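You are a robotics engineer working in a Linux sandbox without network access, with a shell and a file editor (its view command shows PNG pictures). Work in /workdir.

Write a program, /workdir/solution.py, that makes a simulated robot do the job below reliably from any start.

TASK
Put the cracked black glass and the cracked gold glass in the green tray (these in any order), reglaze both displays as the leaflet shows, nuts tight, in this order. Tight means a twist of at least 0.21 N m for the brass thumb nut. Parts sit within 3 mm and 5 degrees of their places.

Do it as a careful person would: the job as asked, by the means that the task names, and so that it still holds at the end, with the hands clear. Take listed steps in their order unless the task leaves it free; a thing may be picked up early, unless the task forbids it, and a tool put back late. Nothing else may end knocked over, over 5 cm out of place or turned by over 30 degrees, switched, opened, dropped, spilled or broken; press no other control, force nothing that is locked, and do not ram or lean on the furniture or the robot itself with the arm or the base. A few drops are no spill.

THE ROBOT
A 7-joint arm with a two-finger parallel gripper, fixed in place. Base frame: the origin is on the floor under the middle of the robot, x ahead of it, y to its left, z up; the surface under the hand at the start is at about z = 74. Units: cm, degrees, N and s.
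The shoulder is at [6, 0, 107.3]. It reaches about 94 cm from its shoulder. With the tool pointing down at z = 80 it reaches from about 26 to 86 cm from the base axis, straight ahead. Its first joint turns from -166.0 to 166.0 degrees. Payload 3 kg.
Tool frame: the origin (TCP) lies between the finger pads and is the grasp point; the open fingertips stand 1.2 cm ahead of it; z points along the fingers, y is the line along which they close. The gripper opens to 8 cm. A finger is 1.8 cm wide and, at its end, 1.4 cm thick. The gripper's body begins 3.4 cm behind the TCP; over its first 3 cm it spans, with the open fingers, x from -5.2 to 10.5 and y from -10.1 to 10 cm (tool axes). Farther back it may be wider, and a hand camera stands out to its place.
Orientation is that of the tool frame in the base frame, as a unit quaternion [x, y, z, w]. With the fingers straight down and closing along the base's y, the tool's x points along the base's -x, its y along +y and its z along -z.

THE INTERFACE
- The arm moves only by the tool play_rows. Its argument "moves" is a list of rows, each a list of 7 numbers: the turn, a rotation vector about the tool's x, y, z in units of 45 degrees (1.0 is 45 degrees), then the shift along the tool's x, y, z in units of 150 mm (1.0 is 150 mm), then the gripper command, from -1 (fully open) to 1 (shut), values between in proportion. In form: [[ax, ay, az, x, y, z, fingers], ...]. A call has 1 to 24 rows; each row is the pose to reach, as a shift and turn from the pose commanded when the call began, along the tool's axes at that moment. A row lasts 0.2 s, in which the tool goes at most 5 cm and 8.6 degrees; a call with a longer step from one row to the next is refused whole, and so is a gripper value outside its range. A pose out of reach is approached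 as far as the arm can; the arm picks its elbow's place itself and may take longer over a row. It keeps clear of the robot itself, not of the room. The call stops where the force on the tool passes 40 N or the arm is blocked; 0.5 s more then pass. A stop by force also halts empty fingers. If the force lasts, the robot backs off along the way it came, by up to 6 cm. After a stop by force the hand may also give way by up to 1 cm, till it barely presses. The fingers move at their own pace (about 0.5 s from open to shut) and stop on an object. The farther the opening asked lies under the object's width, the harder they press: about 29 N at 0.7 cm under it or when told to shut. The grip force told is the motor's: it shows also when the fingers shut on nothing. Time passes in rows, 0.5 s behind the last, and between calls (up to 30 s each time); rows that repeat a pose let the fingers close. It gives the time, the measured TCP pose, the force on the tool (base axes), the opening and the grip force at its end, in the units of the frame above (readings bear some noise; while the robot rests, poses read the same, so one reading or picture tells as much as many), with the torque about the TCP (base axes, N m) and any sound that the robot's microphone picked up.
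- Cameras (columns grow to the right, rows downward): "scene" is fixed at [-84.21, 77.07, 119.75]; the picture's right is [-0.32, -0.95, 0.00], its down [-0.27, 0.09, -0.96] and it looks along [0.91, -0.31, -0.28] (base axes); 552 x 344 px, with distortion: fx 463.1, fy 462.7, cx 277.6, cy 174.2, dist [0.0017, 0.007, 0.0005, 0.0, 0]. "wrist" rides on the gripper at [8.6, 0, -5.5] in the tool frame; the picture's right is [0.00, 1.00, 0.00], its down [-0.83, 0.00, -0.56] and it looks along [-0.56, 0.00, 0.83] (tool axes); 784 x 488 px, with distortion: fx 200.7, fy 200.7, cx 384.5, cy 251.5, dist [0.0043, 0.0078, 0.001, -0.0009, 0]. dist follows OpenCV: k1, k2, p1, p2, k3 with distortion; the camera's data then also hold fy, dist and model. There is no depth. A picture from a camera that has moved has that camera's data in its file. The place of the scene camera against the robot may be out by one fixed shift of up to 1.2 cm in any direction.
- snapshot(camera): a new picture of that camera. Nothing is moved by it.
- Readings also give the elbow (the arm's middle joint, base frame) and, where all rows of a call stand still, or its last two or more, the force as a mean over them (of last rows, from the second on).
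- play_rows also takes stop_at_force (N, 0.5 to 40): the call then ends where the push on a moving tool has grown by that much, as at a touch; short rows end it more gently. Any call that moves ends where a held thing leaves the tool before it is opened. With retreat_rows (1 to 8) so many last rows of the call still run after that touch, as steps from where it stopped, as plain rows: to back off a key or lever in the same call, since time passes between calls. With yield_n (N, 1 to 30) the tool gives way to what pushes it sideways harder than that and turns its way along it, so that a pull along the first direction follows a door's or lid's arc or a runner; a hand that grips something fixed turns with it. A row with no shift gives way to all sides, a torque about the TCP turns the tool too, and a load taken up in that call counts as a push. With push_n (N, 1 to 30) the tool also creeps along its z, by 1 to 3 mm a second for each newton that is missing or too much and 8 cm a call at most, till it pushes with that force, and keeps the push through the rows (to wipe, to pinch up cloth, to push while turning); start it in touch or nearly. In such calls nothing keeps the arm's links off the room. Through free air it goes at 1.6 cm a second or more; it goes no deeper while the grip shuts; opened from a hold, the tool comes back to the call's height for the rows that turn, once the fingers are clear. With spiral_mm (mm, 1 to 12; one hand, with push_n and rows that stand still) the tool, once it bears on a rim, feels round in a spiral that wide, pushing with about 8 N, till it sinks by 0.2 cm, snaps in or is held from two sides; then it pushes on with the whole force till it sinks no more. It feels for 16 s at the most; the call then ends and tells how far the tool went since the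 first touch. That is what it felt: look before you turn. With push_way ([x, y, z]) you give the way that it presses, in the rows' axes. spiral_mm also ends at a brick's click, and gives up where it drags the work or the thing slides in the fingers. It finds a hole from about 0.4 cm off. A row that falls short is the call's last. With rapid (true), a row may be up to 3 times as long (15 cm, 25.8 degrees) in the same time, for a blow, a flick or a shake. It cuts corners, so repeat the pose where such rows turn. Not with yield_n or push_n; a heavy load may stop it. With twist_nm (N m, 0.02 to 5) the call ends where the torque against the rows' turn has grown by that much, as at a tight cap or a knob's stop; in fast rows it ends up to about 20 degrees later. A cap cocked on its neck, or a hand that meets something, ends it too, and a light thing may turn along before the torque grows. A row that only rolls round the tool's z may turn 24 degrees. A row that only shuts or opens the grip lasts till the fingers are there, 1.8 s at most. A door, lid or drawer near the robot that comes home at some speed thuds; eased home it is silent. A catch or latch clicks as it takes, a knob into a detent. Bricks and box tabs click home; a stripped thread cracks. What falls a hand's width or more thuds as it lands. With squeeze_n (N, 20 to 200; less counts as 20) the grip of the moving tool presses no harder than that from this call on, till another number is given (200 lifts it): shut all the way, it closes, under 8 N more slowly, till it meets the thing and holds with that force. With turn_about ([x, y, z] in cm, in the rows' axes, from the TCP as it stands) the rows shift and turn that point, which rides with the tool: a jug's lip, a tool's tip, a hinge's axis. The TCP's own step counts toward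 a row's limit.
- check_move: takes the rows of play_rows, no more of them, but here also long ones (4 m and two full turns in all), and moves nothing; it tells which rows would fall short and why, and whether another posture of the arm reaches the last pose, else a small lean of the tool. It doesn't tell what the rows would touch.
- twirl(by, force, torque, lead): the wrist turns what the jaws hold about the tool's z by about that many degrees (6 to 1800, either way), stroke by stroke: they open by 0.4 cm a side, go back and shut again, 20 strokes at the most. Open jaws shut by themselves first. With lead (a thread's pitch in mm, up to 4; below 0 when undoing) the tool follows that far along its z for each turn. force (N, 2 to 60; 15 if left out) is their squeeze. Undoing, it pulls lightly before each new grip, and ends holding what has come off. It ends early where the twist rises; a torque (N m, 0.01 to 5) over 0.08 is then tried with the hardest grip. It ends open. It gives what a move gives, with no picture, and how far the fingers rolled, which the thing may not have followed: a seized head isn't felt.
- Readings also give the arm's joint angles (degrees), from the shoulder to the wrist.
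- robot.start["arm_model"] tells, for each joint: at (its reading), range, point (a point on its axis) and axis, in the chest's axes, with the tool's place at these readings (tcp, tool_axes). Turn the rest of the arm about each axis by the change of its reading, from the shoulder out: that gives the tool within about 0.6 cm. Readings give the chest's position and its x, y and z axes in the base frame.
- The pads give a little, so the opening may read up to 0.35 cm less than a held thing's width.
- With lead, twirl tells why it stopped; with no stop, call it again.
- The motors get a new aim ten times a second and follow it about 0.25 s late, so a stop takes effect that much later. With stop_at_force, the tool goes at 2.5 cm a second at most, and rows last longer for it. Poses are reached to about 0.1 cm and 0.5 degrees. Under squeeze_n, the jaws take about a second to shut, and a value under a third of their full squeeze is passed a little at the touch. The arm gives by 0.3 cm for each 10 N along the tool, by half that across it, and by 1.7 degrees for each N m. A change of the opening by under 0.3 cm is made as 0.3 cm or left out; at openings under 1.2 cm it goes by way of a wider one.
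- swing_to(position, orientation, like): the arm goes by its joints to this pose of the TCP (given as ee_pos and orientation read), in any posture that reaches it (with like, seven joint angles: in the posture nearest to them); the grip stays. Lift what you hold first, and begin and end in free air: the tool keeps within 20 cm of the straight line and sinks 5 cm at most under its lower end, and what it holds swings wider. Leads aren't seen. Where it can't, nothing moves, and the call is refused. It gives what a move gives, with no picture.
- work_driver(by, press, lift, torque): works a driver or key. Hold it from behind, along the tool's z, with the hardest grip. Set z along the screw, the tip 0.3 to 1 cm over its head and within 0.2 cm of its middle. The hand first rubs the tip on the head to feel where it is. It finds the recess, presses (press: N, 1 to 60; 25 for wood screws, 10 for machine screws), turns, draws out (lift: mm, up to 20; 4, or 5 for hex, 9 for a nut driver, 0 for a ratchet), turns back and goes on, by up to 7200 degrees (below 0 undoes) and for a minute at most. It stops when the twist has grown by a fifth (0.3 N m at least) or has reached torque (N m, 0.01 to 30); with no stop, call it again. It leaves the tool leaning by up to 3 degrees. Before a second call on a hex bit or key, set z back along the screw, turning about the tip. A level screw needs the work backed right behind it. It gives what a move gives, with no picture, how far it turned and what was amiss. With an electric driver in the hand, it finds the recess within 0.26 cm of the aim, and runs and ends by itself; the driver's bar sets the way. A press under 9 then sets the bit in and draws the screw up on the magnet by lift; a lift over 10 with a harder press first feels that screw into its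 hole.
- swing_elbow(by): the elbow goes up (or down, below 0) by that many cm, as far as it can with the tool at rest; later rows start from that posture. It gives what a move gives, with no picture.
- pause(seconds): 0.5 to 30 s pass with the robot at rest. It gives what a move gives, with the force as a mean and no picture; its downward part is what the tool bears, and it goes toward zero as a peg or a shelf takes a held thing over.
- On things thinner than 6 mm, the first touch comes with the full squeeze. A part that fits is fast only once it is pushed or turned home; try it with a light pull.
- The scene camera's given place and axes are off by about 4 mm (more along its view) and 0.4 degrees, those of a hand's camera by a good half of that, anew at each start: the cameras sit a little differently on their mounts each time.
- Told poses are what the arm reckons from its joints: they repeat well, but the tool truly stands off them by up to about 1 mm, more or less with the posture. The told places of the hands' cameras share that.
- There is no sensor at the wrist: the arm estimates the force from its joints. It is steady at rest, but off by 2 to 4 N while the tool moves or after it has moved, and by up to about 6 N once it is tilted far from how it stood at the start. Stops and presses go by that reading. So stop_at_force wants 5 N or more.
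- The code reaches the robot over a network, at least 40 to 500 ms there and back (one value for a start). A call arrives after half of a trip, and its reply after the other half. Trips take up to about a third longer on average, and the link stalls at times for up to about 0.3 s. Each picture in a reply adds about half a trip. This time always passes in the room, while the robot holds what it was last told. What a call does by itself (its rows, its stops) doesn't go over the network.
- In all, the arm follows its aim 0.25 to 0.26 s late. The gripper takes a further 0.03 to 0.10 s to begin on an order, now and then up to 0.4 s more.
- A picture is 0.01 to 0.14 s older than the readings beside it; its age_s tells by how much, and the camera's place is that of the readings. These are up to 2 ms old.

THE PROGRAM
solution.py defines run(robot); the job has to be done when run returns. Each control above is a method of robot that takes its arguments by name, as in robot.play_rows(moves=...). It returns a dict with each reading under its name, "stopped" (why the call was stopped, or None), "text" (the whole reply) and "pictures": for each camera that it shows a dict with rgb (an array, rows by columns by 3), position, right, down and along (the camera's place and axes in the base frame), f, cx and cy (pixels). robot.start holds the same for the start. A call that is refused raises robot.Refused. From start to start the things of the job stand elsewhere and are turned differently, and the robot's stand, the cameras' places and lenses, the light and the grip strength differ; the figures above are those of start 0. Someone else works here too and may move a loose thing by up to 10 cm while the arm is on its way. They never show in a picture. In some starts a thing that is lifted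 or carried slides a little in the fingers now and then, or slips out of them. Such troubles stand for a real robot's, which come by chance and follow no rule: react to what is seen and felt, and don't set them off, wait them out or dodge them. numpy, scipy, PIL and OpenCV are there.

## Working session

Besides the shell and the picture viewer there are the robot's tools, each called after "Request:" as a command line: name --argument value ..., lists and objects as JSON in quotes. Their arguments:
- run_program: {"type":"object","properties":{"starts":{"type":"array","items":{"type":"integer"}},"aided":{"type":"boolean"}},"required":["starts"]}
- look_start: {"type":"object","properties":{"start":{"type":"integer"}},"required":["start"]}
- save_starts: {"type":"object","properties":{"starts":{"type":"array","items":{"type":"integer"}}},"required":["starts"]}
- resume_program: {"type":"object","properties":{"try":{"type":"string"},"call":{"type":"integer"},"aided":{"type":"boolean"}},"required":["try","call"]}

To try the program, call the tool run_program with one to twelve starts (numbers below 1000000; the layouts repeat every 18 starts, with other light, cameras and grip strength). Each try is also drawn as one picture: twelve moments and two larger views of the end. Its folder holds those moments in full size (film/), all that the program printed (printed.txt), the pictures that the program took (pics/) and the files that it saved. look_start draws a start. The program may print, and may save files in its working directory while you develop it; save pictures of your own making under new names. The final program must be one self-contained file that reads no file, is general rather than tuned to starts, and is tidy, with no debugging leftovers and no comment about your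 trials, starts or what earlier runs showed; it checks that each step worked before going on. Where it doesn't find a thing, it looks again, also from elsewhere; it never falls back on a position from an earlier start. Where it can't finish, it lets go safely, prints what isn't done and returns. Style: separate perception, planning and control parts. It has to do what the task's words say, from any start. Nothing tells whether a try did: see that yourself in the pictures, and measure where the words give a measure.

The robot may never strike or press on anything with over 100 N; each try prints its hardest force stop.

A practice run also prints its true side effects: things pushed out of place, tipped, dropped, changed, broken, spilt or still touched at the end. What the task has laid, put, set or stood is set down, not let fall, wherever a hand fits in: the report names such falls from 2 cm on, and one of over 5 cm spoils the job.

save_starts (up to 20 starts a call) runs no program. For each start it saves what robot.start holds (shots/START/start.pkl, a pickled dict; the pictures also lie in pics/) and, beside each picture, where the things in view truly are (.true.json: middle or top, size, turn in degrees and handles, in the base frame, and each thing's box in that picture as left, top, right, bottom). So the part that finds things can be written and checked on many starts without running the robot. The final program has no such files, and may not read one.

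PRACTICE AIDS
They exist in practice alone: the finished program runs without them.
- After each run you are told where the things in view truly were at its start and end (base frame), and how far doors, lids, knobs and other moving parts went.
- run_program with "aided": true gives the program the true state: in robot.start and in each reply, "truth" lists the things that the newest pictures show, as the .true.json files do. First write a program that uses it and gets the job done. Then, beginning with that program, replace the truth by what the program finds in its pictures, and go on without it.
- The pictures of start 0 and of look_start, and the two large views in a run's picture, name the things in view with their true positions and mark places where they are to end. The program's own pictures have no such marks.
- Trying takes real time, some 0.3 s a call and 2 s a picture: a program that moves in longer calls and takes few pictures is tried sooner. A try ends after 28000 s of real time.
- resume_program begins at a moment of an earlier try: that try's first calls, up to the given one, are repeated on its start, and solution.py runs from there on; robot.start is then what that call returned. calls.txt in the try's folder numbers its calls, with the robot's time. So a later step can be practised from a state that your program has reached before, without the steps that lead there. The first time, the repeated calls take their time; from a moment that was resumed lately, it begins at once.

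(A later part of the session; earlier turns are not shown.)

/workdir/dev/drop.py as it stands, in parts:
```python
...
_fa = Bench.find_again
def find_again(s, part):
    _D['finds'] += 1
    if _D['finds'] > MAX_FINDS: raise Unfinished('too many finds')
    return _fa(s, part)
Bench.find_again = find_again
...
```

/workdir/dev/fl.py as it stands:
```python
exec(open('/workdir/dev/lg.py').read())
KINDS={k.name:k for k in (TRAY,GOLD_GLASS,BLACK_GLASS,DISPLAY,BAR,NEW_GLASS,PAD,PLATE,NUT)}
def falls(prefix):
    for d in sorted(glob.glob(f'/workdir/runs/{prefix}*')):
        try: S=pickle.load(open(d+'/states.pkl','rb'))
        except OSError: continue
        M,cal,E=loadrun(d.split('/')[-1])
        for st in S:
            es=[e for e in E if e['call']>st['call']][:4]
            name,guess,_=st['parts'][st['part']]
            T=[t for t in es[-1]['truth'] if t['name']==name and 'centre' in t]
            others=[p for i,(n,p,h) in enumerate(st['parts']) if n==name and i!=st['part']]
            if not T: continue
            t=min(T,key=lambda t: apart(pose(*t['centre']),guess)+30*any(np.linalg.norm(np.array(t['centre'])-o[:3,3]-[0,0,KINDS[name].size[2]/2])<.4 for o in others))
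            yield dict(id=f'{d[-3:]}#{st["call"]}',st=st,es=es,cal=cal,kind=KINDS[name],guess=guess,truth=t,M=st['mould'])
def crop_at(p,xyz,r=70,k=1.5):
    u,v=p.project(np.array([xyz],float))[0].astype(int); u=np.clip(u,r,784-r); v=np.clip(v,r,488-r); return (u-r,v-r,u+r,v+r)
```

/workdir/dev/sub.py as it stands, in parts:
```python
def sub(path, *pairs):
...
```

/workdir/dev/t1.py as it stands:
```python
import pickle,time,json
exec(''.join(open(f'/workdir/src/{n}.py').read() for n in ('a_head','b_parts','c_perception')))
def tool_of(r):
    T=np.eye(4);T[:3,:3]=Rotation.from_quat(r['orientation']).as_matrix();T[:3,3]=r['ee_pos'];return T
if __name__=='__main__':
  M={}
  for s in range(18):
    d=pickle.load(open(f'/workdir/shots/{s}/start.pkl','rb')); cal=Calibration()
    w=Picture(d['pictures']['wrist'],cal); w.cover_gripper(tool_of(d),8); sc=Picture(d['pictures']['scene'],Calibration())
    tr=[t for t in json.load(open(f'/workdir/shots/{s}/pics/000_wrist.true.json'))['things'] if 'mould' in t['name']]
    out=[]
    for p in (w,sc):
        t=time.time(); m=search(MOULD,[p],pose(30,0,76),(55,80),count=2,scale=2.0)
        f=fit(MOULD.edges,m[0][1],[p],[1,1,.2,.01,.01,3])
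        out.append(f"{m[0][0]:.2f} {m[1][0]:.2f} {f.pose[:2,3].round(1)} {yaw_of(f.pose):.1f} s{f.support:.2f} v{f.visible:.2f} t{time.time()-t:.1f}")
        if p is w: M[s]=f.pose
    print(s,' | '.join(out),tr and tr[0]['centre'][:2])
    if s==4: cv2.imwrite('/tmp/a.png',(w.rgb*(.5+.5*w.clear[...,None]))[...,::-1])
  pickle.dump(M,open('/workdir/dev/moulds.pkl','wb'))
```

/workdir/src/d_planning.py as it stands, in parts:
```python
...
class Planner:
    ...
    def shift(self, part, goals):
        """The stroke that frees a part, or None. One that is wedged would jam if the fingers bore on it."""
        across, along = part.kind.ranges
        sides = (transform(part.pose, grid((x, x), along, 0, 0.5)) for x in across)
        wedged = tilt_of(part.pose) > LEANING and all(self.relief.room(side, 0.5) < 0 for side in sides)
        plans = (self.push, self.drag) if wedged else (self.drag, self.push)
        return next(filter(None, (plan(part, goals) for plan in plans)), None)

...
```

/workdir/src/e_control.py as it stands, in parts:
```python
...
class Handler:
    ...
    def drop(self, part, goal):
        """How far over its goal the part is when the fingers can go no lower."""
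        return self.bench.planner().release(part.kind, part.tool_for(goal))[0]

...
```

```bash
cd /workdir && sed -n 1,200p src/e_control.py; cat src/f_job.py; cat dev/trace.py
```

```text
# ============================================================================
# Control
# ============================================================================

class Unfinished(Exception):
    """A step of the job cannot be done."""


class Arm:
    """Moves the tool to poses in the base frame and takes pictures with its camera.

    Each move returns why the robot stopped early, or None.
    """
    WIDEST = 8.0

    def __init__(self, robot):
        self.robot = robot
        self.reading = robot.start
        self.kinematics = Kinematics(robot.start)
        self.calibration = Calibration()
        self.mount = np.linalg.solve(self.tool, camera_pose(robot.start["pictures"]["wrist"]))
        self.asked_opening = self.WIDEST
        self.aim = self.tool      # the pose that the robot was last told; its rows count from there

    @property
    def tool(self):
        turn = Rotation.from_quat(self.reading["orientation"]).as_rotvec(degrees=True)
        return motion(np.r_[self.reading["ee_pos"], turn])

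    @property
    def opening(self):
        return self.reading["grip_width"]

    def rows(self, poses):
        fingers = 1 - 2 * self.asked_opening / self.WIDEST
        steps = [step_between(self.aim, p) for p in poses]
        return [[*map(float, s[3:] / 45), *map(float, s[:3] / 15), float(fingers)] for s in steps]

    def play(self, poses, **options):
        for first in range(0, len(poses), 24):
            batch = poses[first:first + 24]
            self.reading = self.robot.play_rows(moves=self.rows(batch), **options)
            lag = step_between(batch[-1], self.tool)
            shift, turn = np.linalg.norm(lag.reshape(2, 3), axis=1)
            followed = shift < 0.14 and turn < 0.7 and not self.reading["stopped"]
            self.aim = batch[-1] @ motion(0.3 * lag) if followed else self.tool
            if self.reading["stopped"] or shift > 1.5 or turn > 3:
                return self.reading["stopped"] or "the arm fell short"
        return None

    def route(self, *targets, stride=4.5):
        return self.kinematics.path(self.tool, -self.reading["joint angles"][6], targets, stride)

    def move(self, *targets, stride=4.5):
        poses = self.route(*targets, stride=stride)
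        return self.play(poses + poses[-1:] * 2)

    def travel(self, target, ceiling, stride=4.5):
        """Go up to the height `ceiling`, across, and gently down to a pose."""
        start = self.tool
        over = at_height(target, max(ceiling, target[2, 3]))
        if apart(start, target) < 1.5 and np.linalg.norm(step_between(start, target)[3:]) < 8:
            return self.move(at_height(target, max(start[2, 3], target[2, 3])), target, stride=1.5)
        stopped = self.move(at_height(start, max(ceiling, start[2, 3])), over, stride=stride)
        return stopped or (self.move(target, stride=1.5) if over[2, 3] > target[2, 3] else None)

    def swing(self, target):
        """Go to a pose by the joints, ending with the elbow up; returns whether the robot found a way."""
        try:
            self.reading = self.robot.swing_to(
                position=target[:3, 3].tolist(), orientation=Rotation.from_matrix(target[:3, :3]).as_quat().tolist(),
                like=[float(self.kinematics.bearing(target)), -10, 0, 125, 0, 60, 0])
        except self.robot.Refused:
            return False
        self.aim = self.tool
        return True

    def unhook(self):
        """If the arm is caught behind the mast of its stand, back away and swing round inside the mast."""
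        shoulder, bearing = self.kinematics.shoulder, self.kinematics.bearing(self.tool)
        forward = pose(*shoulder, -bearing / 2) @ pose(*-shoulder) @ self.tool
        if "robot's body" not in self.robot.check_move(moves=self.rows([forward]))["text"]:
            return
        for back in np.copysign((15, 30, 45, 60), bearing):
            self.move(pose(*shoulder, bearing + back) @ tool_pose(45, 0, 9, -45))
            if self.swing(pose(*shoulder, np.copysign(30, bearing)) @ tool_pose(25, 0, 28, 0)):
                return
        raise Unfinished("the arm is caught behind its stand")

    def settle(self, target):
        """Take out what is left of the way to a pose, in hops too long for the motors to ignore."""
        for _ in range(3):
            error = step_between(self.tool, target)
            if np.linalg.norm(error[:3]) < 0.04 and np.linalg.norm(error[3:]) < 0.2:
                break
            stopped = self.move(raised(target, 0.3), raised(target, 0.3), target, stride=1.0)
            if stopped:
                return stopped
        return None

    def lower(self, target, force=7.0, stride=0.24):
        """Go slowly to a pose nearby; a touch ends the move."""
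        start = self.tool
        step = step_between(start, target)
        count = max(1, int(np.linalg.norm(step[:3]) / stride))
        poses = [start @ motion(step * k / count) for k in range(1, count + 1)]
        return self.play(poses + [target] * 2, stop_at_force=force)

    def feel_way_down(self):
        """Press lightly and circle, till what is held finds its studs and sinks."""
        return self.play([self.aim] * 3, push_n=6, spiral_mm=2, push_way=[float(-z) for z in self.tool[2, :3]])

    def rub(self, shift):
        """Move sideways while pressing lightly down."""
        return self.play([pose(*shift * k / 24) @ self.aim for k in range(1, 25)], push_n=6, stop_at_force=15)

    def lift(self, height):
        return self.move(raised(self.tool, height), stride=1.0)

    def set_opening(self, opening):
        self.asked_opening = float(np.clip(opening, 0, self.WIDEST))
        return self.play([self.aim] * 3)

    def twirl(self, angle, squeeze, torque, pitch):
        self.reading = self.robot.twirl(by=float(angle), force=squeeze, torque=torque, lead=10 * pitch)
        self.aim, self.asked_opening = self.tool, self.opening
        return self.reading["stopped"]

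    def squeeze(self, force):
        """Shut the jaws with a force, as far as they are strong enough."""
        self.asked_opening = 0.0
        self.play([self.aim] * 8, squeeze_n=force)
        corrected = force * force / max(self.reading["gripper_force"], 1.0)
        self.play([self.aim] * 5, squeeze_n=float(min(corrected, 200)))

    def resists_turning(self, force):
        """Turn a many-sided thing; returns whether it stays while the jaws ride up over its corners."""
        start, opening = self.tool, self.asked_opening
        self.squeeze(force)
        readings = [self.opening]
        for angle in range(5, 70, 5):
            if self.play([start @ pose(yaw=angle)] * 3):
                break
            readings.append(self.opening)
        self.set_opening(opening)
        return max(readings - np.minimum.accumulate(readings)) > 0.045

    def look(self):
        shot = self.robot.snapshot(camera="wrist")["pictures"]["wrist"]
        picture = Picture(shot, self.calibration, self.tool @ self.mount)
        picture.cover_gripper(self.tool, self.opening)
        return picture


# How far a pose may be off, in the part's axes: lying flat at a known height, lying anyhow, after a fall.
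FLAT = (0.5, 0.5, 0.04, 0.1, 0.1, 3.0)
ANYHOW = (0.5, 0.5, 0.3, 3.0, 3.0, 3.0)
FALLEN = (1.0, 1.0, 1.0, 12.0, 12.0, 6.0)
CONVINCING, CERTAIN = 0.5, 0.65   # merits of a sighting that is believed, and of one that ends a search


class Bench:
    """What is known of the things on the bench; carries the camera round to find out."""
    # Tool poses in the mould's frame, as the arguments of tool_pose.
    CALIBRATION_VIEWS = [(0, 3, 14, 90), (-10, 4, 12, 90), (-3, 0, 11, 180), (-6, 0, 15, 180, 22),
                         (10, 4, 12, 90), (3, 0, 11, 5), (0, 7, 14, 90, 25),
                         (-5, 3, 13, 90, 0, 22), (5, 3, 13, 90, 0, -22)]
    SURVEYS = [[(28, -8, 24, 90), (0, -8, 24, 90), (-30, -8, 24, 90)],
               [(-36, 0, 20, 110), (-20, -14, 20, 70), (-12, 5, 20, 90),
                (12, 5, 20, 90), (16, -14, 20, 110), (28, 0, 20, 70)]]
    EXTENT = (54, 33)             # of the bench round the mould
    LOOSE_KINDS = (TRAY, NEW_GLASS, PAD, GOLD_GLASS, BAR, NUT, PLATE, BLACK_GLASS)

    def __init__(self, arm):
        self.arm = arm
        self.fixture = Part(MOULD, pose())
        self.leaflets = []
        self.pedestals = []       # the tops of those on which flat parts are supplied
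        self.parts = []

    @property
    def mould(self):
        return self.fixture.pose

    @property
    def surface(self):
        return self.mould @ pose(z=-BASE_HEIGHT)

    def relief(self, without=None, floor=0.0):
        bodies = [(leaflet, LEAFLET.faces) for leaflet in self.leaflets]
        bodies += [(top, PEDESTAL.faces) for top in self.pedestals]
        bodies += [(pose(*(first + second)[:3, 3] / 2, yaw_of(first)), REST_LINK)
                   for first, second in combinations(self.pedestals, 2) if joined(first, second)]
        bodies += [(part.pose, part.kind.faces) for part in [self.fixture, *self.parts]
                   if part is not without and part.hold is None]
        return Relief(bodies, self.surface[2, 3] + floor)

    def planner(self, without=None):


# ============================================================================
# The job
# ============================================================================

DISPLAY_Z, GLASS_Z, PAD_Z, PLATE_Z = 0.58, 0.78, 0.98, 1.45
PLATE_TOP = PLATE_Z + 0.8
NUT_Z = STUD_TOP - 0.5            # where a nut is let go, just over the start of the thread
THREAD_PITCH = 0.125
LAST_GAP = 0.13                   # over the plate, from where the nuts are tightened in small steps
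TIGHTENING_TORQUE = 0.35          # N m; well over the 0.21 asked for, as the arm's sense of it is rough
RUNNING_SQUEEZE = 20              # N
TIGHTENING_SQUEEZE = 32           # N; the jaws ride over a nut's corners at about 0.012 N m for each N


class Job:
    def __init__(self, robot):
        self.arm = Arm(robot)
        self.bench = Bench(self.arm)
        self.handler = Handler(self.arm, self.bench)
        self.bars, self.nuts = [], []
        self.steps = [("find the mould and the parts", self.get_ready),
                      ("put the cracked glasses in the tray", self.scrap_glasses),
                      ("lay the displays on their beds", self.lay_displays),
                      ("set the guide bars on their dowels", self.set_bars),
                      ("lay the new glasses", self.lay_glasses),
                      ("lay the press pads", self.lay_pads),
                      ("set the press plate over the studs", self.set_plate),
                      ("put the nuts on the studs", self.start_nuts),
                      ("run the nuts down", self.run_nuts_down),
                      ("tighten the nuts", self.tighten_nuts)]

    def install(self, kind, place, guides_top, **options):
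        """Bring a part of a kind to its place in the mould."""
        seat = Seat(self.bench.fixture, place, guides_top - place[2, 3], **options)
        return self.handler.transfer(self.bench.find(kind, seat.pose), seat)

    def sides(self, kind):
        """The signs of x in the mould, the far one from the supply first: no part passes over its fellow."""
        supply = self.bench.find(kind, self.bench.mould)
        near = np.copysign(1, np.linalg.solve(self.bench.mould, supply.pose)[0, 3])
        return -near, near

    def get_ready(self):
        self.arm.unhook()
        self.bench.find_mould()
        self.bench.take_stock()

    def scrap_glasses(self):
        bench = self.bench
        tray = bench.find(TRAY, bench.mould)
        bench.locate(tray)
        for kind, x in ((GOLD_GLASS, 1.5), (BLACK_GLASS, -1.5)):
            seat = TraySeat(tray, pose(x, 0, 0.6), 2.0, (2.0, 1.2), symmetry=180)
            self.handler.transfer(bench.find(kind, bench.mould), seat)

    def lay_displays(self):
        for side in self.sides(DISPLAY):
            self.install(DISPLAY, pose(side * BED_X, 0, DISPLAY_Z), PIN_TOP, slack=(0.3, 0.16))

    def set_bars(self):
        self.bars = [self.install(BAR, pose(0, y, 0, yaw), DOWEL_TOP) for y, yaw in ((-BAR_Y, 0), (BAR_Y, 180))]

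    def fill_pockets(self, kind, z):
        for side in self.sides(kind):
            near, far = (np.linalg.solve(self.bench.mould, bar.pose) for bar in self.bars)
            self.install(kind, pocket(near, far, side * BED_X, z), BAR.size[2], walled=True)

    def lay_glasses(self):
        self.fill_pockets(NEW_GLASS, GLASS_Z)

    def lay_pads(self):
        self.fill_pockets(PAD, PAD_Z)

    def set_plate(self):
        self.install(PLATE, pose(z=PLATE_Z), STUD_TOP, slack=(0.5, 0.35), studded=True)

    def start_nuts(self):
        for side in self.sides(NUT):
            self.bench.locate(self.bench.fixture)
            place = pose(side * STUD_X, 0, NUT_Z)
            self.nuts.append(self.install(NUT, place, STUD_TOP, slack=(1.2, 0.3), studded=True))

    def straddle(self, nut):
        """Bring the open fingers round a nut on its stud; returns how far it stands over the plate."""
        arm, bench = self.arm, self.bench
        arm.set_opening(NUT.grip.span + 1.4)
        if apart(arm.tool, nut.pose) > 1:
            bench.locate(bench.fixture)
        stud = bench.mould @ pose(np.sign(np.linalg.solve(bench.mould, nut.pose)[0, 3]) * STUD_X)
        above = tool_pose(*stud[:2, 3], stud[2, 3] + STUD_TOP + 3, 0)
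        above = tool_pose(*above[:3, 3], arm.kinematics.bearing(above) + 70)
        bench.go_to(above)
        picture = arm.look()
        guesses = [stud @ pose(z=z, yaw=yaw) for z in np.arange(PLATE_TOP, NUT_Z, 0.3) for yaw in (0, 15)]
        sighting = max((fit(NUT, guess, [picture], (0.02, 0.02, 0.5, 0.3, 0.3, 8)) for guess in guesses),
                       key=lambda s: s.merit)
        if sighting.merit < 0.6 * CONVINCING:
            return None
        nut.pose = sighting.pose
        tool = at_height(above, nut.pose[2, 3] + 0.45 + FINGERTIPS)
        arm.settle(raised(tool, 0.5))
        arm.lower(tool)
        return nut.pose[2, 3] - stud[2, 3] - PLATE_TOP

    def gap_under(self, nut):
        for _ in range(3):
            gap = self.straddle(nut)
            if gap is not None:
                return gap
            self.bench.locate(self.bench.fixture)
        raise Unfinished("a nut is not seen on its stud")

    def run_nuts_down(self):
        """Always turn the higher nut: one that bears on the plate alone would lever the other off its thread."""
        gaps = dict.fromkeys(self.nuts, np.inf)
        for _ in range(12):
            nut = max(gaps, key=gaps.get)
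            if gaps[nut] < LAST_GAP + 0.06:
                break
            angle = np.clip(360 * (self.gap_under(nut) - LAST_GAP) / THREAD_PITCH, 30, 900)
            stopped = self.arm.twirl(angle, RUNNING_SQUEEZE, TIGHTENING_TORQUE, THREAD_PITCH)
            gaps[nut] = self.gap_under(nut) - (0.3 if stopped else 0.0)
        if max(gaps.values()) > 0.45:
            raise Unfinished("a nut does not run down its stud")

    def tighten_nuts(self):
        """Tighten the nuts by turns, till neither gives any more."""
        arm, firm = self.arm, 0
        for nut in self.nuts[::-1] * 12:
            self.gap_under(nut)
            arm.twirl(150, TIGHTENING_SQUEEZE, TIGHTENING_TORQUE, THREAD_PITCH)
            firm = firm + 1 if self.gap_under(nut) < 0.3 and arm.resists_turning(TIGHTENING_SQUEEZE) else 0
            if firm == 3:
                return
        raise Unfinished("the nuts do not come tight")

    def withdraw(self):
        self.handler.put_back()
        self.arm.set_opening(max(self.arm.asked_opening, self.arm.opening + 0.6))
        self.arm.lift(10)


def run(robot):
    job = Job(robot)
    for index, (_, step) in enumerate(job.steps):
        try:
            step()
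        except (Unfinished, robot.Refused) as trouble:
            print(f"Stopped: {trouble}. Not done: " + "; ".join(name for name, _ in job.steps[index:]) + ".")
            break
    else:
        print("Both displays are reglazed and the nuts are tight.")
    job.withdraw()


# ---- dev tracing (not part of the final program) ----
import pickle, sys, time as _time
np.set_printoptions(precision=2, suppress=True, linewidth=170)
LOG = []; _out = open('trace.txt', 'w'); _S = {}
def note(*a): print(*a, file=_out, flush=True)
def _where(n=2):
    f = sys._getframe(n); names = []
    while f and len(names) < 3:
        if f.f_code.co_name not in ('<listcomp>', '<genexpr>', '<lambda>', 'move', '_w'): names.append(f.f_code.co_name)
        f = f.f_back
    return '<'.join(names)
def _rel(P):
    M = _S['job'].bench.mould
    R = np.linalg.solve(M, P); r = step_between(levelled(R), R)
    return f'({R[0,3]:.2f} {R[1,3]:.2f} {R[2,3]:.2f} y{yaw_of(R):.1f} t{r[3]:.1f},{r[4]:.1f})'
def _truth(kind, P):
    T = [t for t in LOG[-1]['truth'] if t['name'] == kind.name and 'centre' in t]
    if not T: return ''
    t = min(T, key=lambda t: np.hypot(*(np.array(t['centre'][:2]) - P[:2, 3])))
    return f' TRUTH {_rel(pose(*t["centre"], t["yaw"]))[:-10]}) tilt {t["tilt"]}'
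class _Proxy:
    def __init__(s, r): s.r = r; s.start = r.start; s.Refused = r.Refused; s.n = 0
    def __getattr__(s, name):
        def _w(**k):
            s.n += 1; r = getattr(s.r, name)(**k)
            if name == 'snapshot':
                a = _S['job'].arm; shot = r['pictures']['wrist']
                LOG.append(dict(label=_where(3), call=s.n, tool=a.tool, mount=a.mount, opening=a.opening, truth=r.get('truth') or [], fits=[], shot={k: v for k, v in shot.items() if k != 'rgb'}))
            elif name == 'check_move': note('  check_move', r['text'][:150])
            elif name == 'twirl': note(f'  #{s.n} twirl {k["by"]:.0f} rolled {r.get("fingers rolled")} strokes {r.get("strokes")} z{r["ee_pos"][2]} q7 {r["joint angles"][6]} t{r["t"]}', r['stopped'] or '')
            elif 'spiral_mm' in k: note(f'  #{s.n} SPIRAL z{r["ee_pos"][2]} t{r["t"]}', r['stopped'], [l for l in r['text'].split('\n') if 'spiral' in l or 'touch' in l])
            elif r.get('stopped'): note(f'  #{s.n} STOP {_where(3)}: {r["stopped"][8:70]} F={r["wrist_force"]} w={r["grip_width"]}')
            elif 'short' in r['text']: note(f'  #{s.n} SHORT {_where(3)}', r['text'][-200:])
            return r
        return _w
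def _wrapfit(fn):
    def _w(kind, guess, pictures, *a, **k):
        s = fn(kind, guess, pictures, *a, **k); c = sys._getframe(1).f_code.co_name
        if c == '<genexpr>' and sys._getframe(2).f_code.co_name == 'refresh': c = 'refresh' + '_x' * bool(kind.righting)
        if c not in ('track', '<listcomp>', '<genexpr>', 'detect', 'accounts_for', 'has_moved'):
            d = step_between(guess, s.pose); LOG[-1]['fits'].append((kind.name, guess, s.pose, s.merit))
            T = [t for t in LOG[-1]['truth'] if t['name'] == kind.name]; tr = ''
            T = [t for t in T if 'centre' in t]
            if T: t = min(T, key=lambda t: np.hypot(*(np.array(t['centre'][:2]) - s.pose[:2, 3]))); tr = f' err{s.pose[:2,3]-t["centre"][:2]}'
            if c == 'measure_hold': tr += f' hold{np.linalg.solve(_S["job"].arm.tool, s.pose)[:3,3]}'
            note(f'  #{_S["robot"].n} {c[:12]:12s} {_rel(s.pose)} m{s.merit:.2f} moved {np.linalg.norm(d[:3]):.2f}/{np.linalg.norm(d[3:]):.1f}{tr}')
        return s
    return _w
fit = _wrapfit(fit); track = _wrapfit(track)
def _kn(k): return next(n for n, v in globals().items() if v is k)
def _trace(cls, name, before=None, after=None):
    fn = getattr(cls, name)
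    def _w(self, *a, **k):
        if before: note(before(self, *a, **k))
        r = fn(self, *a, **k)
        if after: note(after(self, r, *a, **k))
        return r
    setattr(cls, name, _w)
_trace(Handler, 'transfer', lambda s, p, *a: f'{p.kind.name} at {_rel(p.pose)} t={s.arm.reading["t"]} #{_S["robot"].n} q3={s.arm.reading["joint angles"][2]}')
_trace(Handler, 'approach', None, lambda s, r, *a: '  grasp ' + ('NONE' if r[0] is None else f'h{heading_of(r[0].tool):.0f} {transform(r[0].tool,(0,0,1.2))} lean {180-tilt_of(r[0].tool):.0f} open {r[0].opening:.1f}'))
_trace(Bench, 'look_for', lambda s, k, *a: f'  LOOK_FOR {k.name} #{_S["robot"].n}', lambda s, r, *a: f'   found {_rel(r.pose)} m{r.merit:.2f} {_kn(r.kind)}' + _truth(r.kind, r.pose))
_trace(Handler, 'shove', lambda s, p, k: f'  SHOVE #{_S["robot"].n} {_rel(k.tool @ POINTING_DOWN)} by {k.shift @ s.bench.mould[:2, :2]}')
_trace(Handler, 'turn_over', lambda s, p, k: f'  TURN_OVER #{_S["robot"].n} {_kn(p.kind)} {_rel(k[0])}')
_trace(Bench, 'find_again', None, lambda s, r, p, h: f'   taken as {_kn(p.kind)} {_rel(p.pose)}')
_trace(Bench, 'review_rest', None, lambda s, r, n: '  pedestals ' + ' '.join(_rel(t) for t in s.pedestals if apart(t, n) < 12))
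_trace(Arm, 'swing', None, lambda s, r, t: f'  SWING {r} {s.reading["joint angles"]}')
_trace(Handler, 'lead_in', lambda s, *a: '  LEAD_IN')
_trace(Planner, 'shift', None, lambda s, r, *a: f'  drag plan {r and r.bearing} cpu {_time.process_time():.0f}')
_trace(Handler, 'put_back', lambda s: f'  put_back holding={s.bench.load is not None}')
_trace(Bench, 'find_mould', None, lambda s, r: (LOG.append((s.mould, s.arm.calibration.values.copy())), f'mould {s.mould[:3,3]} {yaw_of(s.mould):.2f} cal {s.arm.calibration.values}')[1])
_trace(Bench, 'take_stock', None, lambda s, r: 'stock ' + ' '.join(p.kind.name.split()[-1] for p in s.parts) + ' leaflets ' + ' '.join(_rel(l) for l in s.leaflets))
_trace(Job, 'gap_under', None, lambda s, r, n: f'  #{_S["robot"].n} gap {r:.2f} {_rel(n.pose)}')
_trace(Bench, 'locate', lambda s, h: _S.update(before=h.pose) or f'  locate {h.kind.name}', lambda s, r, h: f'   shifted {step_between(_S["before"], h.pose)[[0,1,5]]}' if h.pose is not _S['before'] else '   same')
_hm = Bench.has_moved
def _has_moved(s, h, *a):
    r = _hm(s, h, *a)
    if r: note('  HAS_MOVED', h.kind.name)
    return r
Bench.has_moved = _has_moved
_mv, _lw = Arm.move, Arm.lower; MOVES = []
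def move(s, *t, **k):
    a = s.tool; r = _mv(s, *t, **k); MOVES.append((sys._getframe(1).f_code.co_name, _S['robot'].n, a, t[-1], s.tool, r)); return r
def _lower(s, t, *a, **k):
    b = s.tool; r = _lw(s, t, *a, **k); MOVES.append(('lower', _S['robot'].n, b, t, s.tool, r)); return r
Arm.move, Arm.lower = move, _lower
_rt = Arm.resists_turning
def _resists(arm, squeeze):
    seen = []; play = arm.play
    def spy(*a, **k): r = play(*a, **k); seen.append(f'{arm.reading["ft_torque"][2]*100:.0f}/{arm.opening*100-280:.0f}'); g.append(arm.reading['gripper_force']); return r
    g = []; arm.play = spy; r = _rt(arm, squeeze); del arm.play; note('  RESISTS', r, max(g), *seen); return r
Arm.resists_turning = _resists
_trace(Job, '__init__', lambda s, r: _S.update(job=s) or 'start')
_run = run
def _prepare(robot): return robot
def run(robot):
    _S['robot'] = _Proxy(robot); t = _time.time()
    try: _run(_prepare(_S['robot']))
    finally:
        note(f'real {_time.time()-t:.0f}s cpu {_time.process_time():.0f}s pictures {len(LOG)}'); pickle.dump(LOG, open('log.pkl', 'wb')); pickle.dump(MOVES, open('moves.pkl', 'wb'))
```

```bash
cd /workdir && sed -n 108,130p runs/090_start803/calls.txt | cut -c1-200; cat /tmp/lim.py; cat runs/090_start803/printed.txt; ls runs/090_start803
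```

```text
108 190.9 s play_rows
109 191.1 s snapshot
110 194.5 s play_rows
111 195.8 s play_rows
112 195.9 s snapshot
113 198.5 s play_rows
114 200.2 s play_rows
115 201.9 s play_rows
116 203.6 s play_rows
117 206.6 s play_rows
118 206.8 s snapshot
119 208.9 s play_rows
120 210.2 s play_rows
121 213.1 s play_rows
122 214.8 s play_rows
123 214.9 s snapshot
124 216.7 s play_rows
125 216.9 s snapshot
126 219.7 s play_rows
127 220.0 s snapshot
128 221.8 s play_rows
129 222.0 s snapshot
130 232.8 s play_rows

_fa9 = Bench.find_again; _C9 = dict(n=0)
def find_again(s, part, host):
    _C9['n'] += 1
    if _C9['n'] > 6: raise Unfinished('too many')
    return _fa9(s, part, host)
Bench.find_again = find_again
The bare display has slipped from the fingers.
Stopped: the bare display could not be brought into its place. Not done: lay the displays on their beds; set the guide bars on their dowels; lay the new glasses; lay the press pads; set the press plate over the studs; put the nuts on the studs; run the nuts down; tighten the nuts.
calls.txt
film
film.png
pics
printed.txt
solution.py
```

```bash
cd /workdir && cat dev/lg.py | head -40; cat /tmp/ls.py
```

```text
import pickle,glob,json,sys,time
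from PIL import Image
exec(''.join(open(f).read() for f in sorted(glob.glob('/workdir/src/[a-f]_*.py'))))
np.set_printoptions(precision=2,suppress=True,linewidth=170)
def loadrun(run):
    d=glob.glob(f'/workdir/runs/{run}*')[0]
    L=pickle.load(open(d+'/log.pkl','rb')); cal=Calibration(); M=None
    fs=sorted((f for f in glob.glob(d+'/pics/*_wrist.png')),key=lambda f:int(f.split('/')[-1].split('_')[0]))
    E=[e for e in L if isinstance(e,dict)]; fs=fs[-len(E):]
    for e in L:
        if not isinstance(e,dict): M,cal.values=e[0],e[1].copy()
    for e,f in zip(E,fs): e['file']=f
    return M,cal,E
def pic(e,cal):
    p=Picture(dict(e['shot'],rgb=np.asarray(Image.open(e['file']).convert('RGB'))),cal,e['tool']@e['mount'] if 'mount' in e else None); p.cover_gripper(e['tool'],e['opening']); return p
def draw(p,items,crop=None,k=2,gain=1,gamma=1):
    im=cv2.resize(np.clip(255*(p.rgb*gain/255)**gamma,0,255).astype(np.uint8),None,fx=k,fy=k,interpolation=cv2.INTER_CUBIC)
    for pts,col in items:
        for u,v in (p.project(pts)+.5)*k-.5:
            if abs(u)<9000 and abs(v)<9000: cv2.circle(im,(int(u*16),int(v*16)),14,col,-1,cv2.LINE_AA,4)
    if crop: im=im[crop[1]*k:crop[3]*k,crop[0]*k:crop[2]*k]
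    return im
def save(ims,name='/tmp/a.png',cols=2):
    h=max(i.shape[0] for i in ims);w=max(i.shape[1] for i in ims);rows=-(-len(ims)//cols);O=np.zeros((h*rows,w*min(cols,len(ims)),3),np.uint8)
    for n,i in enumerate(ims): O[(n//cols)*h:(n//cols)*h+i.shape[0],(n%cols)*w:(n%cols)*w+i.shape[1]]=i
    Image.fromarray(O).save(name)
def true(e,name,near=None):
    L=[pose(*t['centre'][:2],t['foot_top_z'][0],t['yaw']+180*('guide bar' in name)) for t in e['truth'] if t['name']==name]
    return L if near is None else min(L,key=lambda P:apart(P,near))
def overlay(p,kind,P,crop=None,k=2,gamma=.75):
    m=find_edges(p,kind.edges,P,1.5); pts=transform(P,m[0]); e=np.full(len(pts),9.); e[m[3]]=misfit(p,P,m)
    if crop is None:
        px=p.project(transform(P,kind.edges[:,:3])); a=np.clip(px.min(0)-15,0,[784,488]).astype(int); b=np.clip(px.max(0)+15,0,[784,488]).astype(int); crop=(*a,*b)
    return draw(p,[(pts[abs(e)<.45],(0,255,0)),(pts[(abs(e)>=.45)&(abs(e)<.9)],(0,160,255)),(pts[abs(e)>=.9],(255,0,0))],crop,k,1,gamma)
def strip(ims,name='/tmp/a.png',width=1900):
    rows=[[]]
    for i in ims:
        if sum(j.shape[1] for j in rows[-1])+i.shape[1]>width and rows[-1]: rows.append([])
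        rows[-1].append(i)
    O=np.zeros((sum(max(i.shape[0] for i in r) for r in rows),max(sum(i.shape[1] for i in r) for r in rows),3),np.uint8); y=0
exec(open('/workdir/dev/lg.py').read())
def listing(run,a=0,b=10**9):
    M,cal,E=loadrun(run); d=glob.glob(f'/workdir/runs/{run}*')[0]
    calls=[int(l.split()[0]) for l in open(d+'/calls.txt') if 'snapshot' in l]
    for c,e in zip(calls,E): e['call']=c
    for e in E:
        if a<=e['call']<=b:
            R=np.linalg.solve(M,e['tool']); print(f"{e['call']}:({R[0,3]:.1f} {R[1,3]:.1f} {R[2,3]:.1f} h{heading_of(R):.0f})",end=' ')
    print(); return M,cal,E
```

```bash
cd /workdir && cat /tmp/c1.py; ls runs/090_start80{3,4,9}; ls -t /tmp/*.py | head -20; cat dev/ob.py
```

```text
exec(open('/workdir/dev/ob.py').read())
def case(run,n,calls,near):
    b,part,seat=offline(run,n); M,cal,E=loadrun(run); d=glob.glob(f'/workdir/runs/{run}*')[0]
    cs=[int(l.split()[0]) for l in open(d+'/calls.txt') if 'snapshot' in l]
    def P(*c):
        out=[pic(E[cs.index(k)],cal) for k in c]
        for p in out:
            for top in b.pedestals: p.cover(transform(top, PEDESTAL.corners), 1, top[2, 3] - 1.2)
        return out
    part.handled=True
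    S=b.recognise(part.kind,P(*calls),b.surface@pose(*near),(4,4),.3,part)
    for s in S[:3]: print('  ',next(n for n,v in globals().items() if v is s.kind),rel(b,s.pose),round(s.merit,2))
    part.kind,part.pose=S[0].kind,S[0].pose; part.pose=b.settled(part)[0]; print(' settled',rel(b,part.pose),'peds',[rel(b,t) for t in b.pedestals if apart(t,part.pose)<14])
    return b,part,seat,P
runs/090_start803:
calls.txt
film
film.png
pics
printed.txt
solution.py

runs/090_start804:
calls.txt
film
film.png
pics
printed.txt
solution.py

runs/090_start809:
calls.txt
film
film.png
pics
printed.txt
solution.py
/tmp/t1.py
/tmp/c1.py
/tmp/ls.py
/tmp/body.py
/tmp/lim.py
/tmp/v4.py
/tmp/v2.py
/tmp/p1.py
/tmp/v3.py
/tmp/v.py
/tmp/e.py
/tmp/first.py
/tmp/t6.py
/tmp/t9.py
/tmp/t7.py
/tmp/t8.py
/tmp/t5.py
/tmp/t.py
/tmp/t4.py
/tmp/t3.py
# offline bench from a run: stock, with the first n transfers done
exec(open('/workdir/dev/fl.py').read())
class _A: kinematics=Kinematics({'chest position':[0.03,0,107.3],'arm_model':dict(point=[[5.97,0,0]])})
def offline(run,n):
    M,cal,E=loadrun(run); b=Bench(_A()); b.fixture.pose=M; b.survey=lambda v:[pic(e,cal) for e in E[10:16] if abs(e['tool'][2,3]-M[2,3]-24)<1][:3]; b.take_stock()
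    job=Job.__new__(Job); job.bench=b; job.bars=[]; job.nuts=[]; b.locate=lambda h:None; out=[]
    class H:
        def transfer(s,part,seat):
            out.append((part,seat))
            if len(out)>n: raise Unfinished
            part.pose,part.host=seat.pose,seat.host; return part
    job.handler=H()
    try:
        for f in (job.scrap_glasses,job.lay_displays,job.set_bars,job.lay_glasses,job.lay_pads,job.set_plate,job.start_nuts): f()
    except Unfinished: pass
    return (b,*out[-1])
def rel(b,P):
    R=np.linalg.solve(b.mould,P); r=step_between(levelled(R),R); return f'({R[0,3]:.2f} {R[1,3]:.2f} {R[2,3]:.2f} y{yaw_of(R):.1f} t{r[3]:.1f},{r[4]:.1f})'
def plot(b,extra=(),name='/tmp/a.png',k=10,win=((-50,45),(-26,30))):
    xs,ys=np.arange(*win[0],1/k),np.arange(*win[1],1/k)[::-1]; R=b.relief(); H=np.zeros((len(ys),len(xs)))
    for i,y in enumerate(ys): H[i]=8-R.clearances(transform(b.surface,np.c_[xs,np.full(len(xs),y),np.full(len(xs),8)]))
    im=cv2.applyColorMap(np.clip(H*36,0,255).astype(np.uint8),cv2.COLORMAP_TURBO)[...,::-1].copy()
    for pts,col in extra:
        for x,y,_ in transform(np.linalg.inv(b.mould),pts): cv2.circle(im,(int((x-win[0][0])*k),int((win[1][1]-y)*k)),1,col,-1)
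    if name: Image.fromarray(im).save(name)
    return im
```

```bash
cd /workdir && cat dev/fl.py | head -30; sed -n 40,80p dev/lg.py; cat /tmp/t1.py
```

```text
exec(open('/workdir/dev/lg.py').read())
KINDS={k.name:k for k in (TRAY,GOLD_GLASS,BLACK_GLASS,DISPLAY,BAR,NEW_GLASS,PAD,PLATE,NUT)}
def falls(prefix):
    for d in sorted(glob.glob(f'/workdir/runs/{prefix}*')):
        try: S=pickle.load(open(d+'/states.pkl','rb'))
        except OSError: continue
        M,cal,E=loadrun(d.split('/')[-1])
        for st in S:
            es=[e for e in E if e['call']>st['call']][:4]
            name,guess,_=st['parts'][st['part']]
            T=[t for t in es[-1]['truth'] if t['name']==name and 'centre' in t]
            others=[p for i,(n,p,h) in enumerate(st['parts']) if n==name and i!=st['part']]
            if not T: continue
            t=min(T,key=lambda t: apart(pose(*t['centre']),guess)+30*any(np.linalg.norm(np.array(t['centre'])-o[:3,3]-[0,0,KINDS[name].size[2]/2])<.4 for o in others))
            yield dict(id=f'{d[-3:]}#{st["call"]}',st=st,es=es,cal=cal,kind=KINDS[name],guess=guess,truth=t,M=st['mould'])
def crop_at(p,xyz,r=70,k=1.5):
    u,v=p.project(np.array([xyz],float))[0].astype(int); u=np.clip(u,r,784-r); v=np.clip(v,r,488-r); return (u-r,v-r,u+r,v+r)
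    O=np.zeros((sum(max(i.shape[0] for i in r) for r in rows),max(sum(i.shape[1] for i in r) for r in rows),3),np.uint8); y=0
    for r in rows:
        x=0
        for i in r: O[y:y+i.shape[0],x:x+i.shape[1]]=i; x+=i.shape[1]
        y+=max(i.shape[0] for i in r)
    Image.fromarray(O).save(name)
_loadrun=loadrun
def loadrun(run):
    d=glob.glob(f'/workdir/runs/{run}*')[0]
    if glob.glob(d+'/log.pkl'): return _loadrun(run)
    mount=motion([8.6,0,-5.5,0,0,0]); mount[:3,:3]=np.array([[0,1,0],[-.8272,0,-.5619],[-.5619,0,.8272]]).T; mount=motion(step_between(np.eye(4),mount)); E=[]
    for f in sorted(glob.glob(d+'/pics/*_wrist.png'),key=lambda f:int(f.split('/')[-1].split('_')[0]))[1:]:
        shot=json.load(open(f[:-3]+'json')); E.append(dict(call=int(f.split('/')[-1].split('_')[0]),file=f,shot=shot,mount=mount,tool=camera_pose(shot)@np.linalg.inv(mount),opening=7.,truth=[]))
    c=f'/tmp/cal_{d.split("/")[-1]}.pkl'
    if not glob.glob(c):
        cal=Calibration(); g=search(EMPTY_MOULD,[pic(E[1],cal)],pose(30,0,76),(55,80),count=1,scale=2.)[0][1]
        g=levelled(detect(EMPTY_MOULD,[pic(E[1],cal)],g,(10,10),(0,-3,3),(1,1,1,.01,.01,3))[0].pose)
        s=calibrate(cal,[pic(e,cal) for e in E[2:11]],g); print('cal support',s.support); pickle.dump((s.pose,cal.values),open(c,'wb'))
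    cal=Calibration(); M,cal.values=pickle.load(open(c,'rb')); return M,cal,E
def sheet(E,crop=(140,0,640,400),k=.6,name='/tmp/a.png',width=1900):
    ims=[]
    for e in E:
        im=np.asarray(Image.open(e['file']).convert('RGB'))[crop[1]:crop[3],crop[0]:crop[2]]; im=cv2.resize(im,None,fx=k,fy=k,interpolation=cv2.INTER_AREA if k<1 else cv2.INTER_CUBIC).copy()
        cv2.putText(im,str(e['call']),(3,16),0,.55,(255,0,255),2); ims.append(im)
    strip(ims,name,width)

def run(robot):
    st = robot.start; st.setdefault('arm_model', dict(point=[[5.97, 0, 0]]))
    if 'wrist' not in (st.get('pictures') or {}): st['pictures'] = robot.snapshot(camera='wrist')['pictures']
    arm = Arm(robot); out = open('o.txt', 'w')
    def show(n, r=None): print(n, arm.tool[:3, 3].round(2), arm.opening, arm.reading['gripper_force'], arm.reading['wrist_force'], arm.reading['t'], r, arm.reading['text'][-120:].replace('\n', ' '), file=out, flush=True); arm.look()
    show('start')
    arm.asked_opening = arm.opening
    show('lift', arm.lift(2))
```

```bash
cd /workdir && awk 'length>120{print FILENAME": "FNR}' src/*.py; python3 dev/mk2.py 090_start803 3 1 /tmp/lim.py
```

```text
2065 solution.py
['tray', 'glass', 'glass', 'pad', 'pad', 'glass', 'display', 'bar', 'bar', 'nut', 'nut', 'plate', 'glass', 'display'] 6 2
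```

Request:
resume_program --try "090_start803" --call 122

```text
start 803: the program ran to its end; ended at 614 s after 161 calls; force stops 0; side effects: none; picture: runs/094_start803/film.png
truly, at the start (base frame, cm): cracked black glass middle [27.0, 65.1, 76.8], turned -41.0 degrees; scrap top [42.2, 74.5, 74.4], turned -47.0 degrees; cracked gold glass middle [33.9, 59.2, 76.8], turned -41.0 degrees; bare display middle [25.9, 63.9, 76.6], turned -41.0 degrees; new white glass middle [52.1, 27.7, 76.6], turned -46.0 degrees; orange press pad middle [9.2, 66.7, 76.7], turned -79.0 degrees; black guide bar middle [57.4, 61.0, 74.7], turned -54.0 degrees; bare display middle [32.9, 57.9, 76.6], turned -41.0 degrees; new white glass middle [58.5, 21.2, 76.6], turned -46.0 degrees; orange press pad middle [24.9, 79.1, 76.7], turned -56.0 degrees; black guide bar middle [37.0, 34.5, 74.7], turned 137.0 degrees; clear press plate middle [75.4, 33.4, 75.7], turned -96.0 degrees; brass thumb nut middle [59.4, 11.2, 74.7], turned -82.0 degrees; brass thumb nut middle [66.2, 19.1, 74.7], turned 50.0 degrees; bonding mould middle [46.2, 47.8, 76.8], turned -45.0 degrees; display rest middle [29.4, 60.9, 75.2], turned -41.0 degrees
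truly, at the end (base frame, cm): cracked black glass middle [43.3, 73.3, 74.7], turned 133.0 degrees; scrap top [42.2, 74.5, 74.4], turned -47.0 degrees; cracked gold glass middle [41.2, 75.6, 74.5], turned 133.0 degrees; bare display middle [27.3, 45.9, 74.1], turned -42.0 degrees; new white glass middle [52.1, 27.7, 76.6], turned -46.0 degrees; orange press pad middle [9.2, 66.7, 76.7], turned -79.0 degrees; black guide bar middle [57.4, 61.0, 74.7], turned -54.0 degrees; bare display middle [49.2, 44.9, 76.7], turned -45.0 degrees; new white glass middle [58.5, 21.2, 76.6], turned -46.0 degrees; orange press pad middle [24.9, 79.1, 76.7], turned -56.0 degrees; black guide bar middle [37.0, 34.5, 74.7], turned 137.0 degrees; clear press plate middle [75.4, 33.4, 75.7], turned -96.0 degrees; brass thumb nut middle [59.4, 11.2, 74.7], turned -82.0 degrees; display rest middle [28.8, 61.6, 75.2], turned -43.0 degrees; bonding mould middle [46.2, 47.8, 76.8], turned -45.0 degrees; press pad rest middle [9.2, 66.7, 75.2], turned -79.0 degrees
Stopped: too many. Not done: lay the displays on their beds; set the guide bars on their dowels; lay the new glasses; lay the press pads; set the press plate over the studs; put the nuts on the studs; run the nuts down; tighten the nuts.
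```

```bash
cd /workdir; cat runs/094_start803/trace.txt | cut -c1-190
```

```text
start
  locate bonding mould
  #6 locate       (0.03 -0.09 0.04 y0.1 t-0.0,0.1) m0.76 moved 0.10/0.2
   shifted [ 0.03 -0.09  0.14]
  LOOK_FOR bare display #6
   found (-12.31 0.04 -0.23 y4.2 t-0.3,-43.8) m0.83 DISPLAY
   taken as DISPLAY (-12.31 0.04 0.08 y4.2 t-0.3,-43.8)
  drag plan False cpu 18
  SHOVE #21 (-12.35 7.56 1.23 y-175.8 t0.0,-0.0) by [ 0.48 -6.48]
  #25 refresh      (-12.32 0.35 0.02 y7.0 t-3.1,-43.4) m0.20 moved 0.31/3.1
  pedestals (-16.67 -2.26 0.50 y4.1 t0.0,0.0)
  put_back holding=False
  locate bonding mould
  #34 locate       (-0.01 -0.02 0.03 y-0.0 t-0.1,0.1) m0.80 moved 0.04/0.1
   same
  LOOK_FOR bare display #34
   found (-12.30 0.04 -0.27 y4.4 t-0.2,-43.0) m0.81 DISPLAY
   taken as DISPLAY (-12.30 0.04 0.05 y4.4 t-0.2,-43.0)
  drag plan False cpu 39
  SHOVE #50 (-12.35 7.56 1.20 y-175.6 t0.0,-0.0) by [ 0.49 -6.48]
  pedestals (-16.76 -2.35 0.50 y3.7 t0.0,0.0)
  put_back holding=False
  locate bonding mould
  #66 locate       (-0.01 -0.00 0.05 y0.0 t-0.0,0.0) m0.81 moved 0.05/0.1
   same
  LOOK_FOR bare display #66
   found (-11.99 -5.90 -0.31 y2.6 t0.2,-41.5) m0.85 DISPLAY
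   taken as DISPLAY (-11.99 -5.90 -0.01 y2.6 t0.2,-41.5)
  drag plan False cpu 56
  SHOVE #76 (-10.61 -12.84 1.60 y92.6 t0.0,-0.0) by [-0.3   6.49]
  #78 refresh      (-11.92 -6.00 -0.08 y1.7 t0.0,-41.7) m0.73 moved 0.14/1.0
  pedestals (-16.95 -2.30 0.50 y3.7 t0.0,0.0)
  put_back holding=False
  locate bonding mould
  #91 locate       (-0.05 -0.00 0.03 y0.0 t-0.0,0.1) m0.75 moved 0.06/0.1
   same
  LOOK_FOR bare display #91
   found (-12.43 0.04 -0.44 y3.8 t-0.1,-37.9) m0.84 DISPLAY
   taken as DISPLAY (-12.43 0.04 -0.14 y3.8 t-0.1,-37.9)
  drag plan False cpu 72
  SHOVE #101 (-11.79 7.10 1.41 y-86.2 t-0.0,-0.0) by [ 0.33 -4.99]
  #105 refresh      (-12.34 -0.06 -0.25 y2.5 t1.8,-36.1) m0.36 moved 0.18/2.6
  pedestals (-16.96 -2.30 0.50 y3.6 t0.0,0.0)
  put_back holding=False
  locate bonding mould
  #115 locate       (-0.03 -0.01 0.05 y-0.0 t-0.0,0.1) m0.77 moved 0.05/0.1
   same
  LOOK_FOR bare display #115
   found (-12.44 0.02 -0.38 y3.7 t-0.4,-39.0) m0.85 DISPLAY
   taken as DISPLAY (-12.44 0.02 -0.08 y3.7 t-0.4,-39.0)
  drag plan False cpu 90
  SHOVE #125 (-11.79 7.08 1.45 y-86.3 t-0.0,-0.0) by [ 0.33 -4.99]
  pedestals (-17.05 -2.38 0.50 y2.9 t0.0,0.0)
  put_back holding=False
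  locate bonding mould
  #141 locate       (-0.02 -0.00 0.01 y-0.1 t0.0,0.1) m0.79 moved 0.03/0.1
   same
  LOOK_FOR bare display #141
   found (-12.29 -4.45 -0.38 y2.6 t-0.0,-38.5) m0.88 DISPLAY
   taken as DISPLAY (-12.29 -4.45 -0.12 y2.6 t-0.0,-38.5)
  drag plan True cpu 103
  SHOVE #151 (-12.26 -7.95 1.24 y-150.1 t-0.0,-0.0) by [  0.94 -11.96]
  #154 refresh      (-12.44 -4.33 -0.41 y2.6 t0.2,-38.2) m0.66 moved 0.35/0.3
  #156 STOP lower<_lower<shove: in row 11: the force on the tool changed by as much as was ask F=[1.7, 1.5, -0.6] w=2.0
  pedestals 
  put_back holding=False
  put_back holding=False
real 371s cpu 103s pictures 60
```

```bash
cd /workdir && cat > /tmp/e.py <<'EOF'
exec(open('/workdir/dev/sub.py').read())
sub('src/d_planning.py',
 ('''        """The stroke that frees a part, or None. One that is wedged would jam if the fingers bore on it."""''',
  '''        """The stroke that frees a part, or None. A wedged one may jam when dragged, so is pushed every other time."""'''),
 ('''plans = (self.push, self.drag) if wedged else (self.drag, self.push)''',
  '''plans = (self.push, self.drag) if wedged and len(part.drags) % 2 == 0 else (self.drag, self.push)'''))
sub('dev/drop.py', ('def find_again(s, part):','def find_again(s, part, host):'), ('return _fa(s, part)','return _fa(s, part, host)'))
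EOF
python3 /tmp/e.py; awk 'length>120{print FILENAME": "FNR}' src/*.py; grep -n "GLASS\b.*=\|^DISPLAY\|^PEDESTAL\|REST_PITCH\|^REST_LINK\|Grip(" src/b_parts.py | head -40; cat dev/falls.py
```

```text
145:    return Grip(span, tips, (90, -90), (2.0, -2.0, 2.8, -2.8, 0.0, 3.7, -3.7, 4.6, -4.6, 5.5, -5.5), (0, 8, -8))
161:REST_PITCH = 9.2                  # of the two pedestals of a double rest
162:REST_LINK = face(0, 0, 0.2 - REST_HEIGHT, REST_PITCH / 2, 5)
163:DISPLAY_UNDER_GLASS = pose(0, -1.6, -0.2)
183:PEDESTAL = Kind(
191:GOLD_GLASS = Kind(
194:BLACK_GLASS = Kind(
197:DISPLAY = Kind(
211:    count=2, grip=Grip(2.4, 0.25, (0, 180), rolls=ROLLS), tumbles=((0, 8), (35, 0)))
212:NEW_GLASS = Kind(
224:    grip=Grip(2.8, 1.5, (90, -90, 60, -60, 120, -120), play=(0.1, 0.008, 0.3, 1, 2, 4)),
230:    symmetry=30, count=2, grip=Grip(2.9, 0.25, range(0, 360, 15), rolls=ROLLS, play=(0.008, 0.008, 0.3, 1, 2, 4)))
239:FLIPPED_GLASS = replace(NEW_GLASS, righting=cartwheel(NEW_GLASS))
249:    BAR, size=(17, 1.45, 2.4), faces=None, grip=Grip(1.45, 0.8, (0, 180), rolls=ROLLS), tumbles=((0, 8),),
import sys,re,glob
for d in sorted(sum((glob.glob(f'/workdir/runs/{a}*') for a in sys.argv[1:]),[])):
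    cur=None;out=[]
    for l in open(d+'/trace.txt'):
        m=re.match(r'(\w[\w ]+) at \(',l)
        if m: cur=dict(n=m[1].split()[-2][:3]+m[1].split()[-1][:2],ev='',t=''); out.append(cur); continue
        if cur is None: continue
        if 'LET FALL' in l: cur['ev']+=' '+l.split()[2]
        if 'TRUTH' in l and not cur['t']: g=re.findall(r'-?[\d.]+',l); cur['t']=1; cur['ev']+=f' ({float(g[0]):.0f},{float(g[1]):.0f},{float(g[2])+2:.1f} t{g[-1]}) '
        if 'grasp h' in l and cur['t']: cur['ev']+='g'
        if 'grasp NONE' in l: cur['ev']+='N'
        if 'left the tool' in l: cur['ev']+='[DROP]'
        if 'DRAG' in l: cur['ev']+='D'
        if 'TIP' in l: cur['ev']+='T'
        if 'HAS_MOVED' in l: cur['ev']+='M'
        if 'put_back holding=True' in l: cur['ev']+='P'
        if 'FAILED' in l: cur['ev']+=' FAIL:'+l.split()[-1]
    print(d.split('/')[-1][4:],' | '.join(o['n']+o['ev'] for o in out if o['ev']))
```

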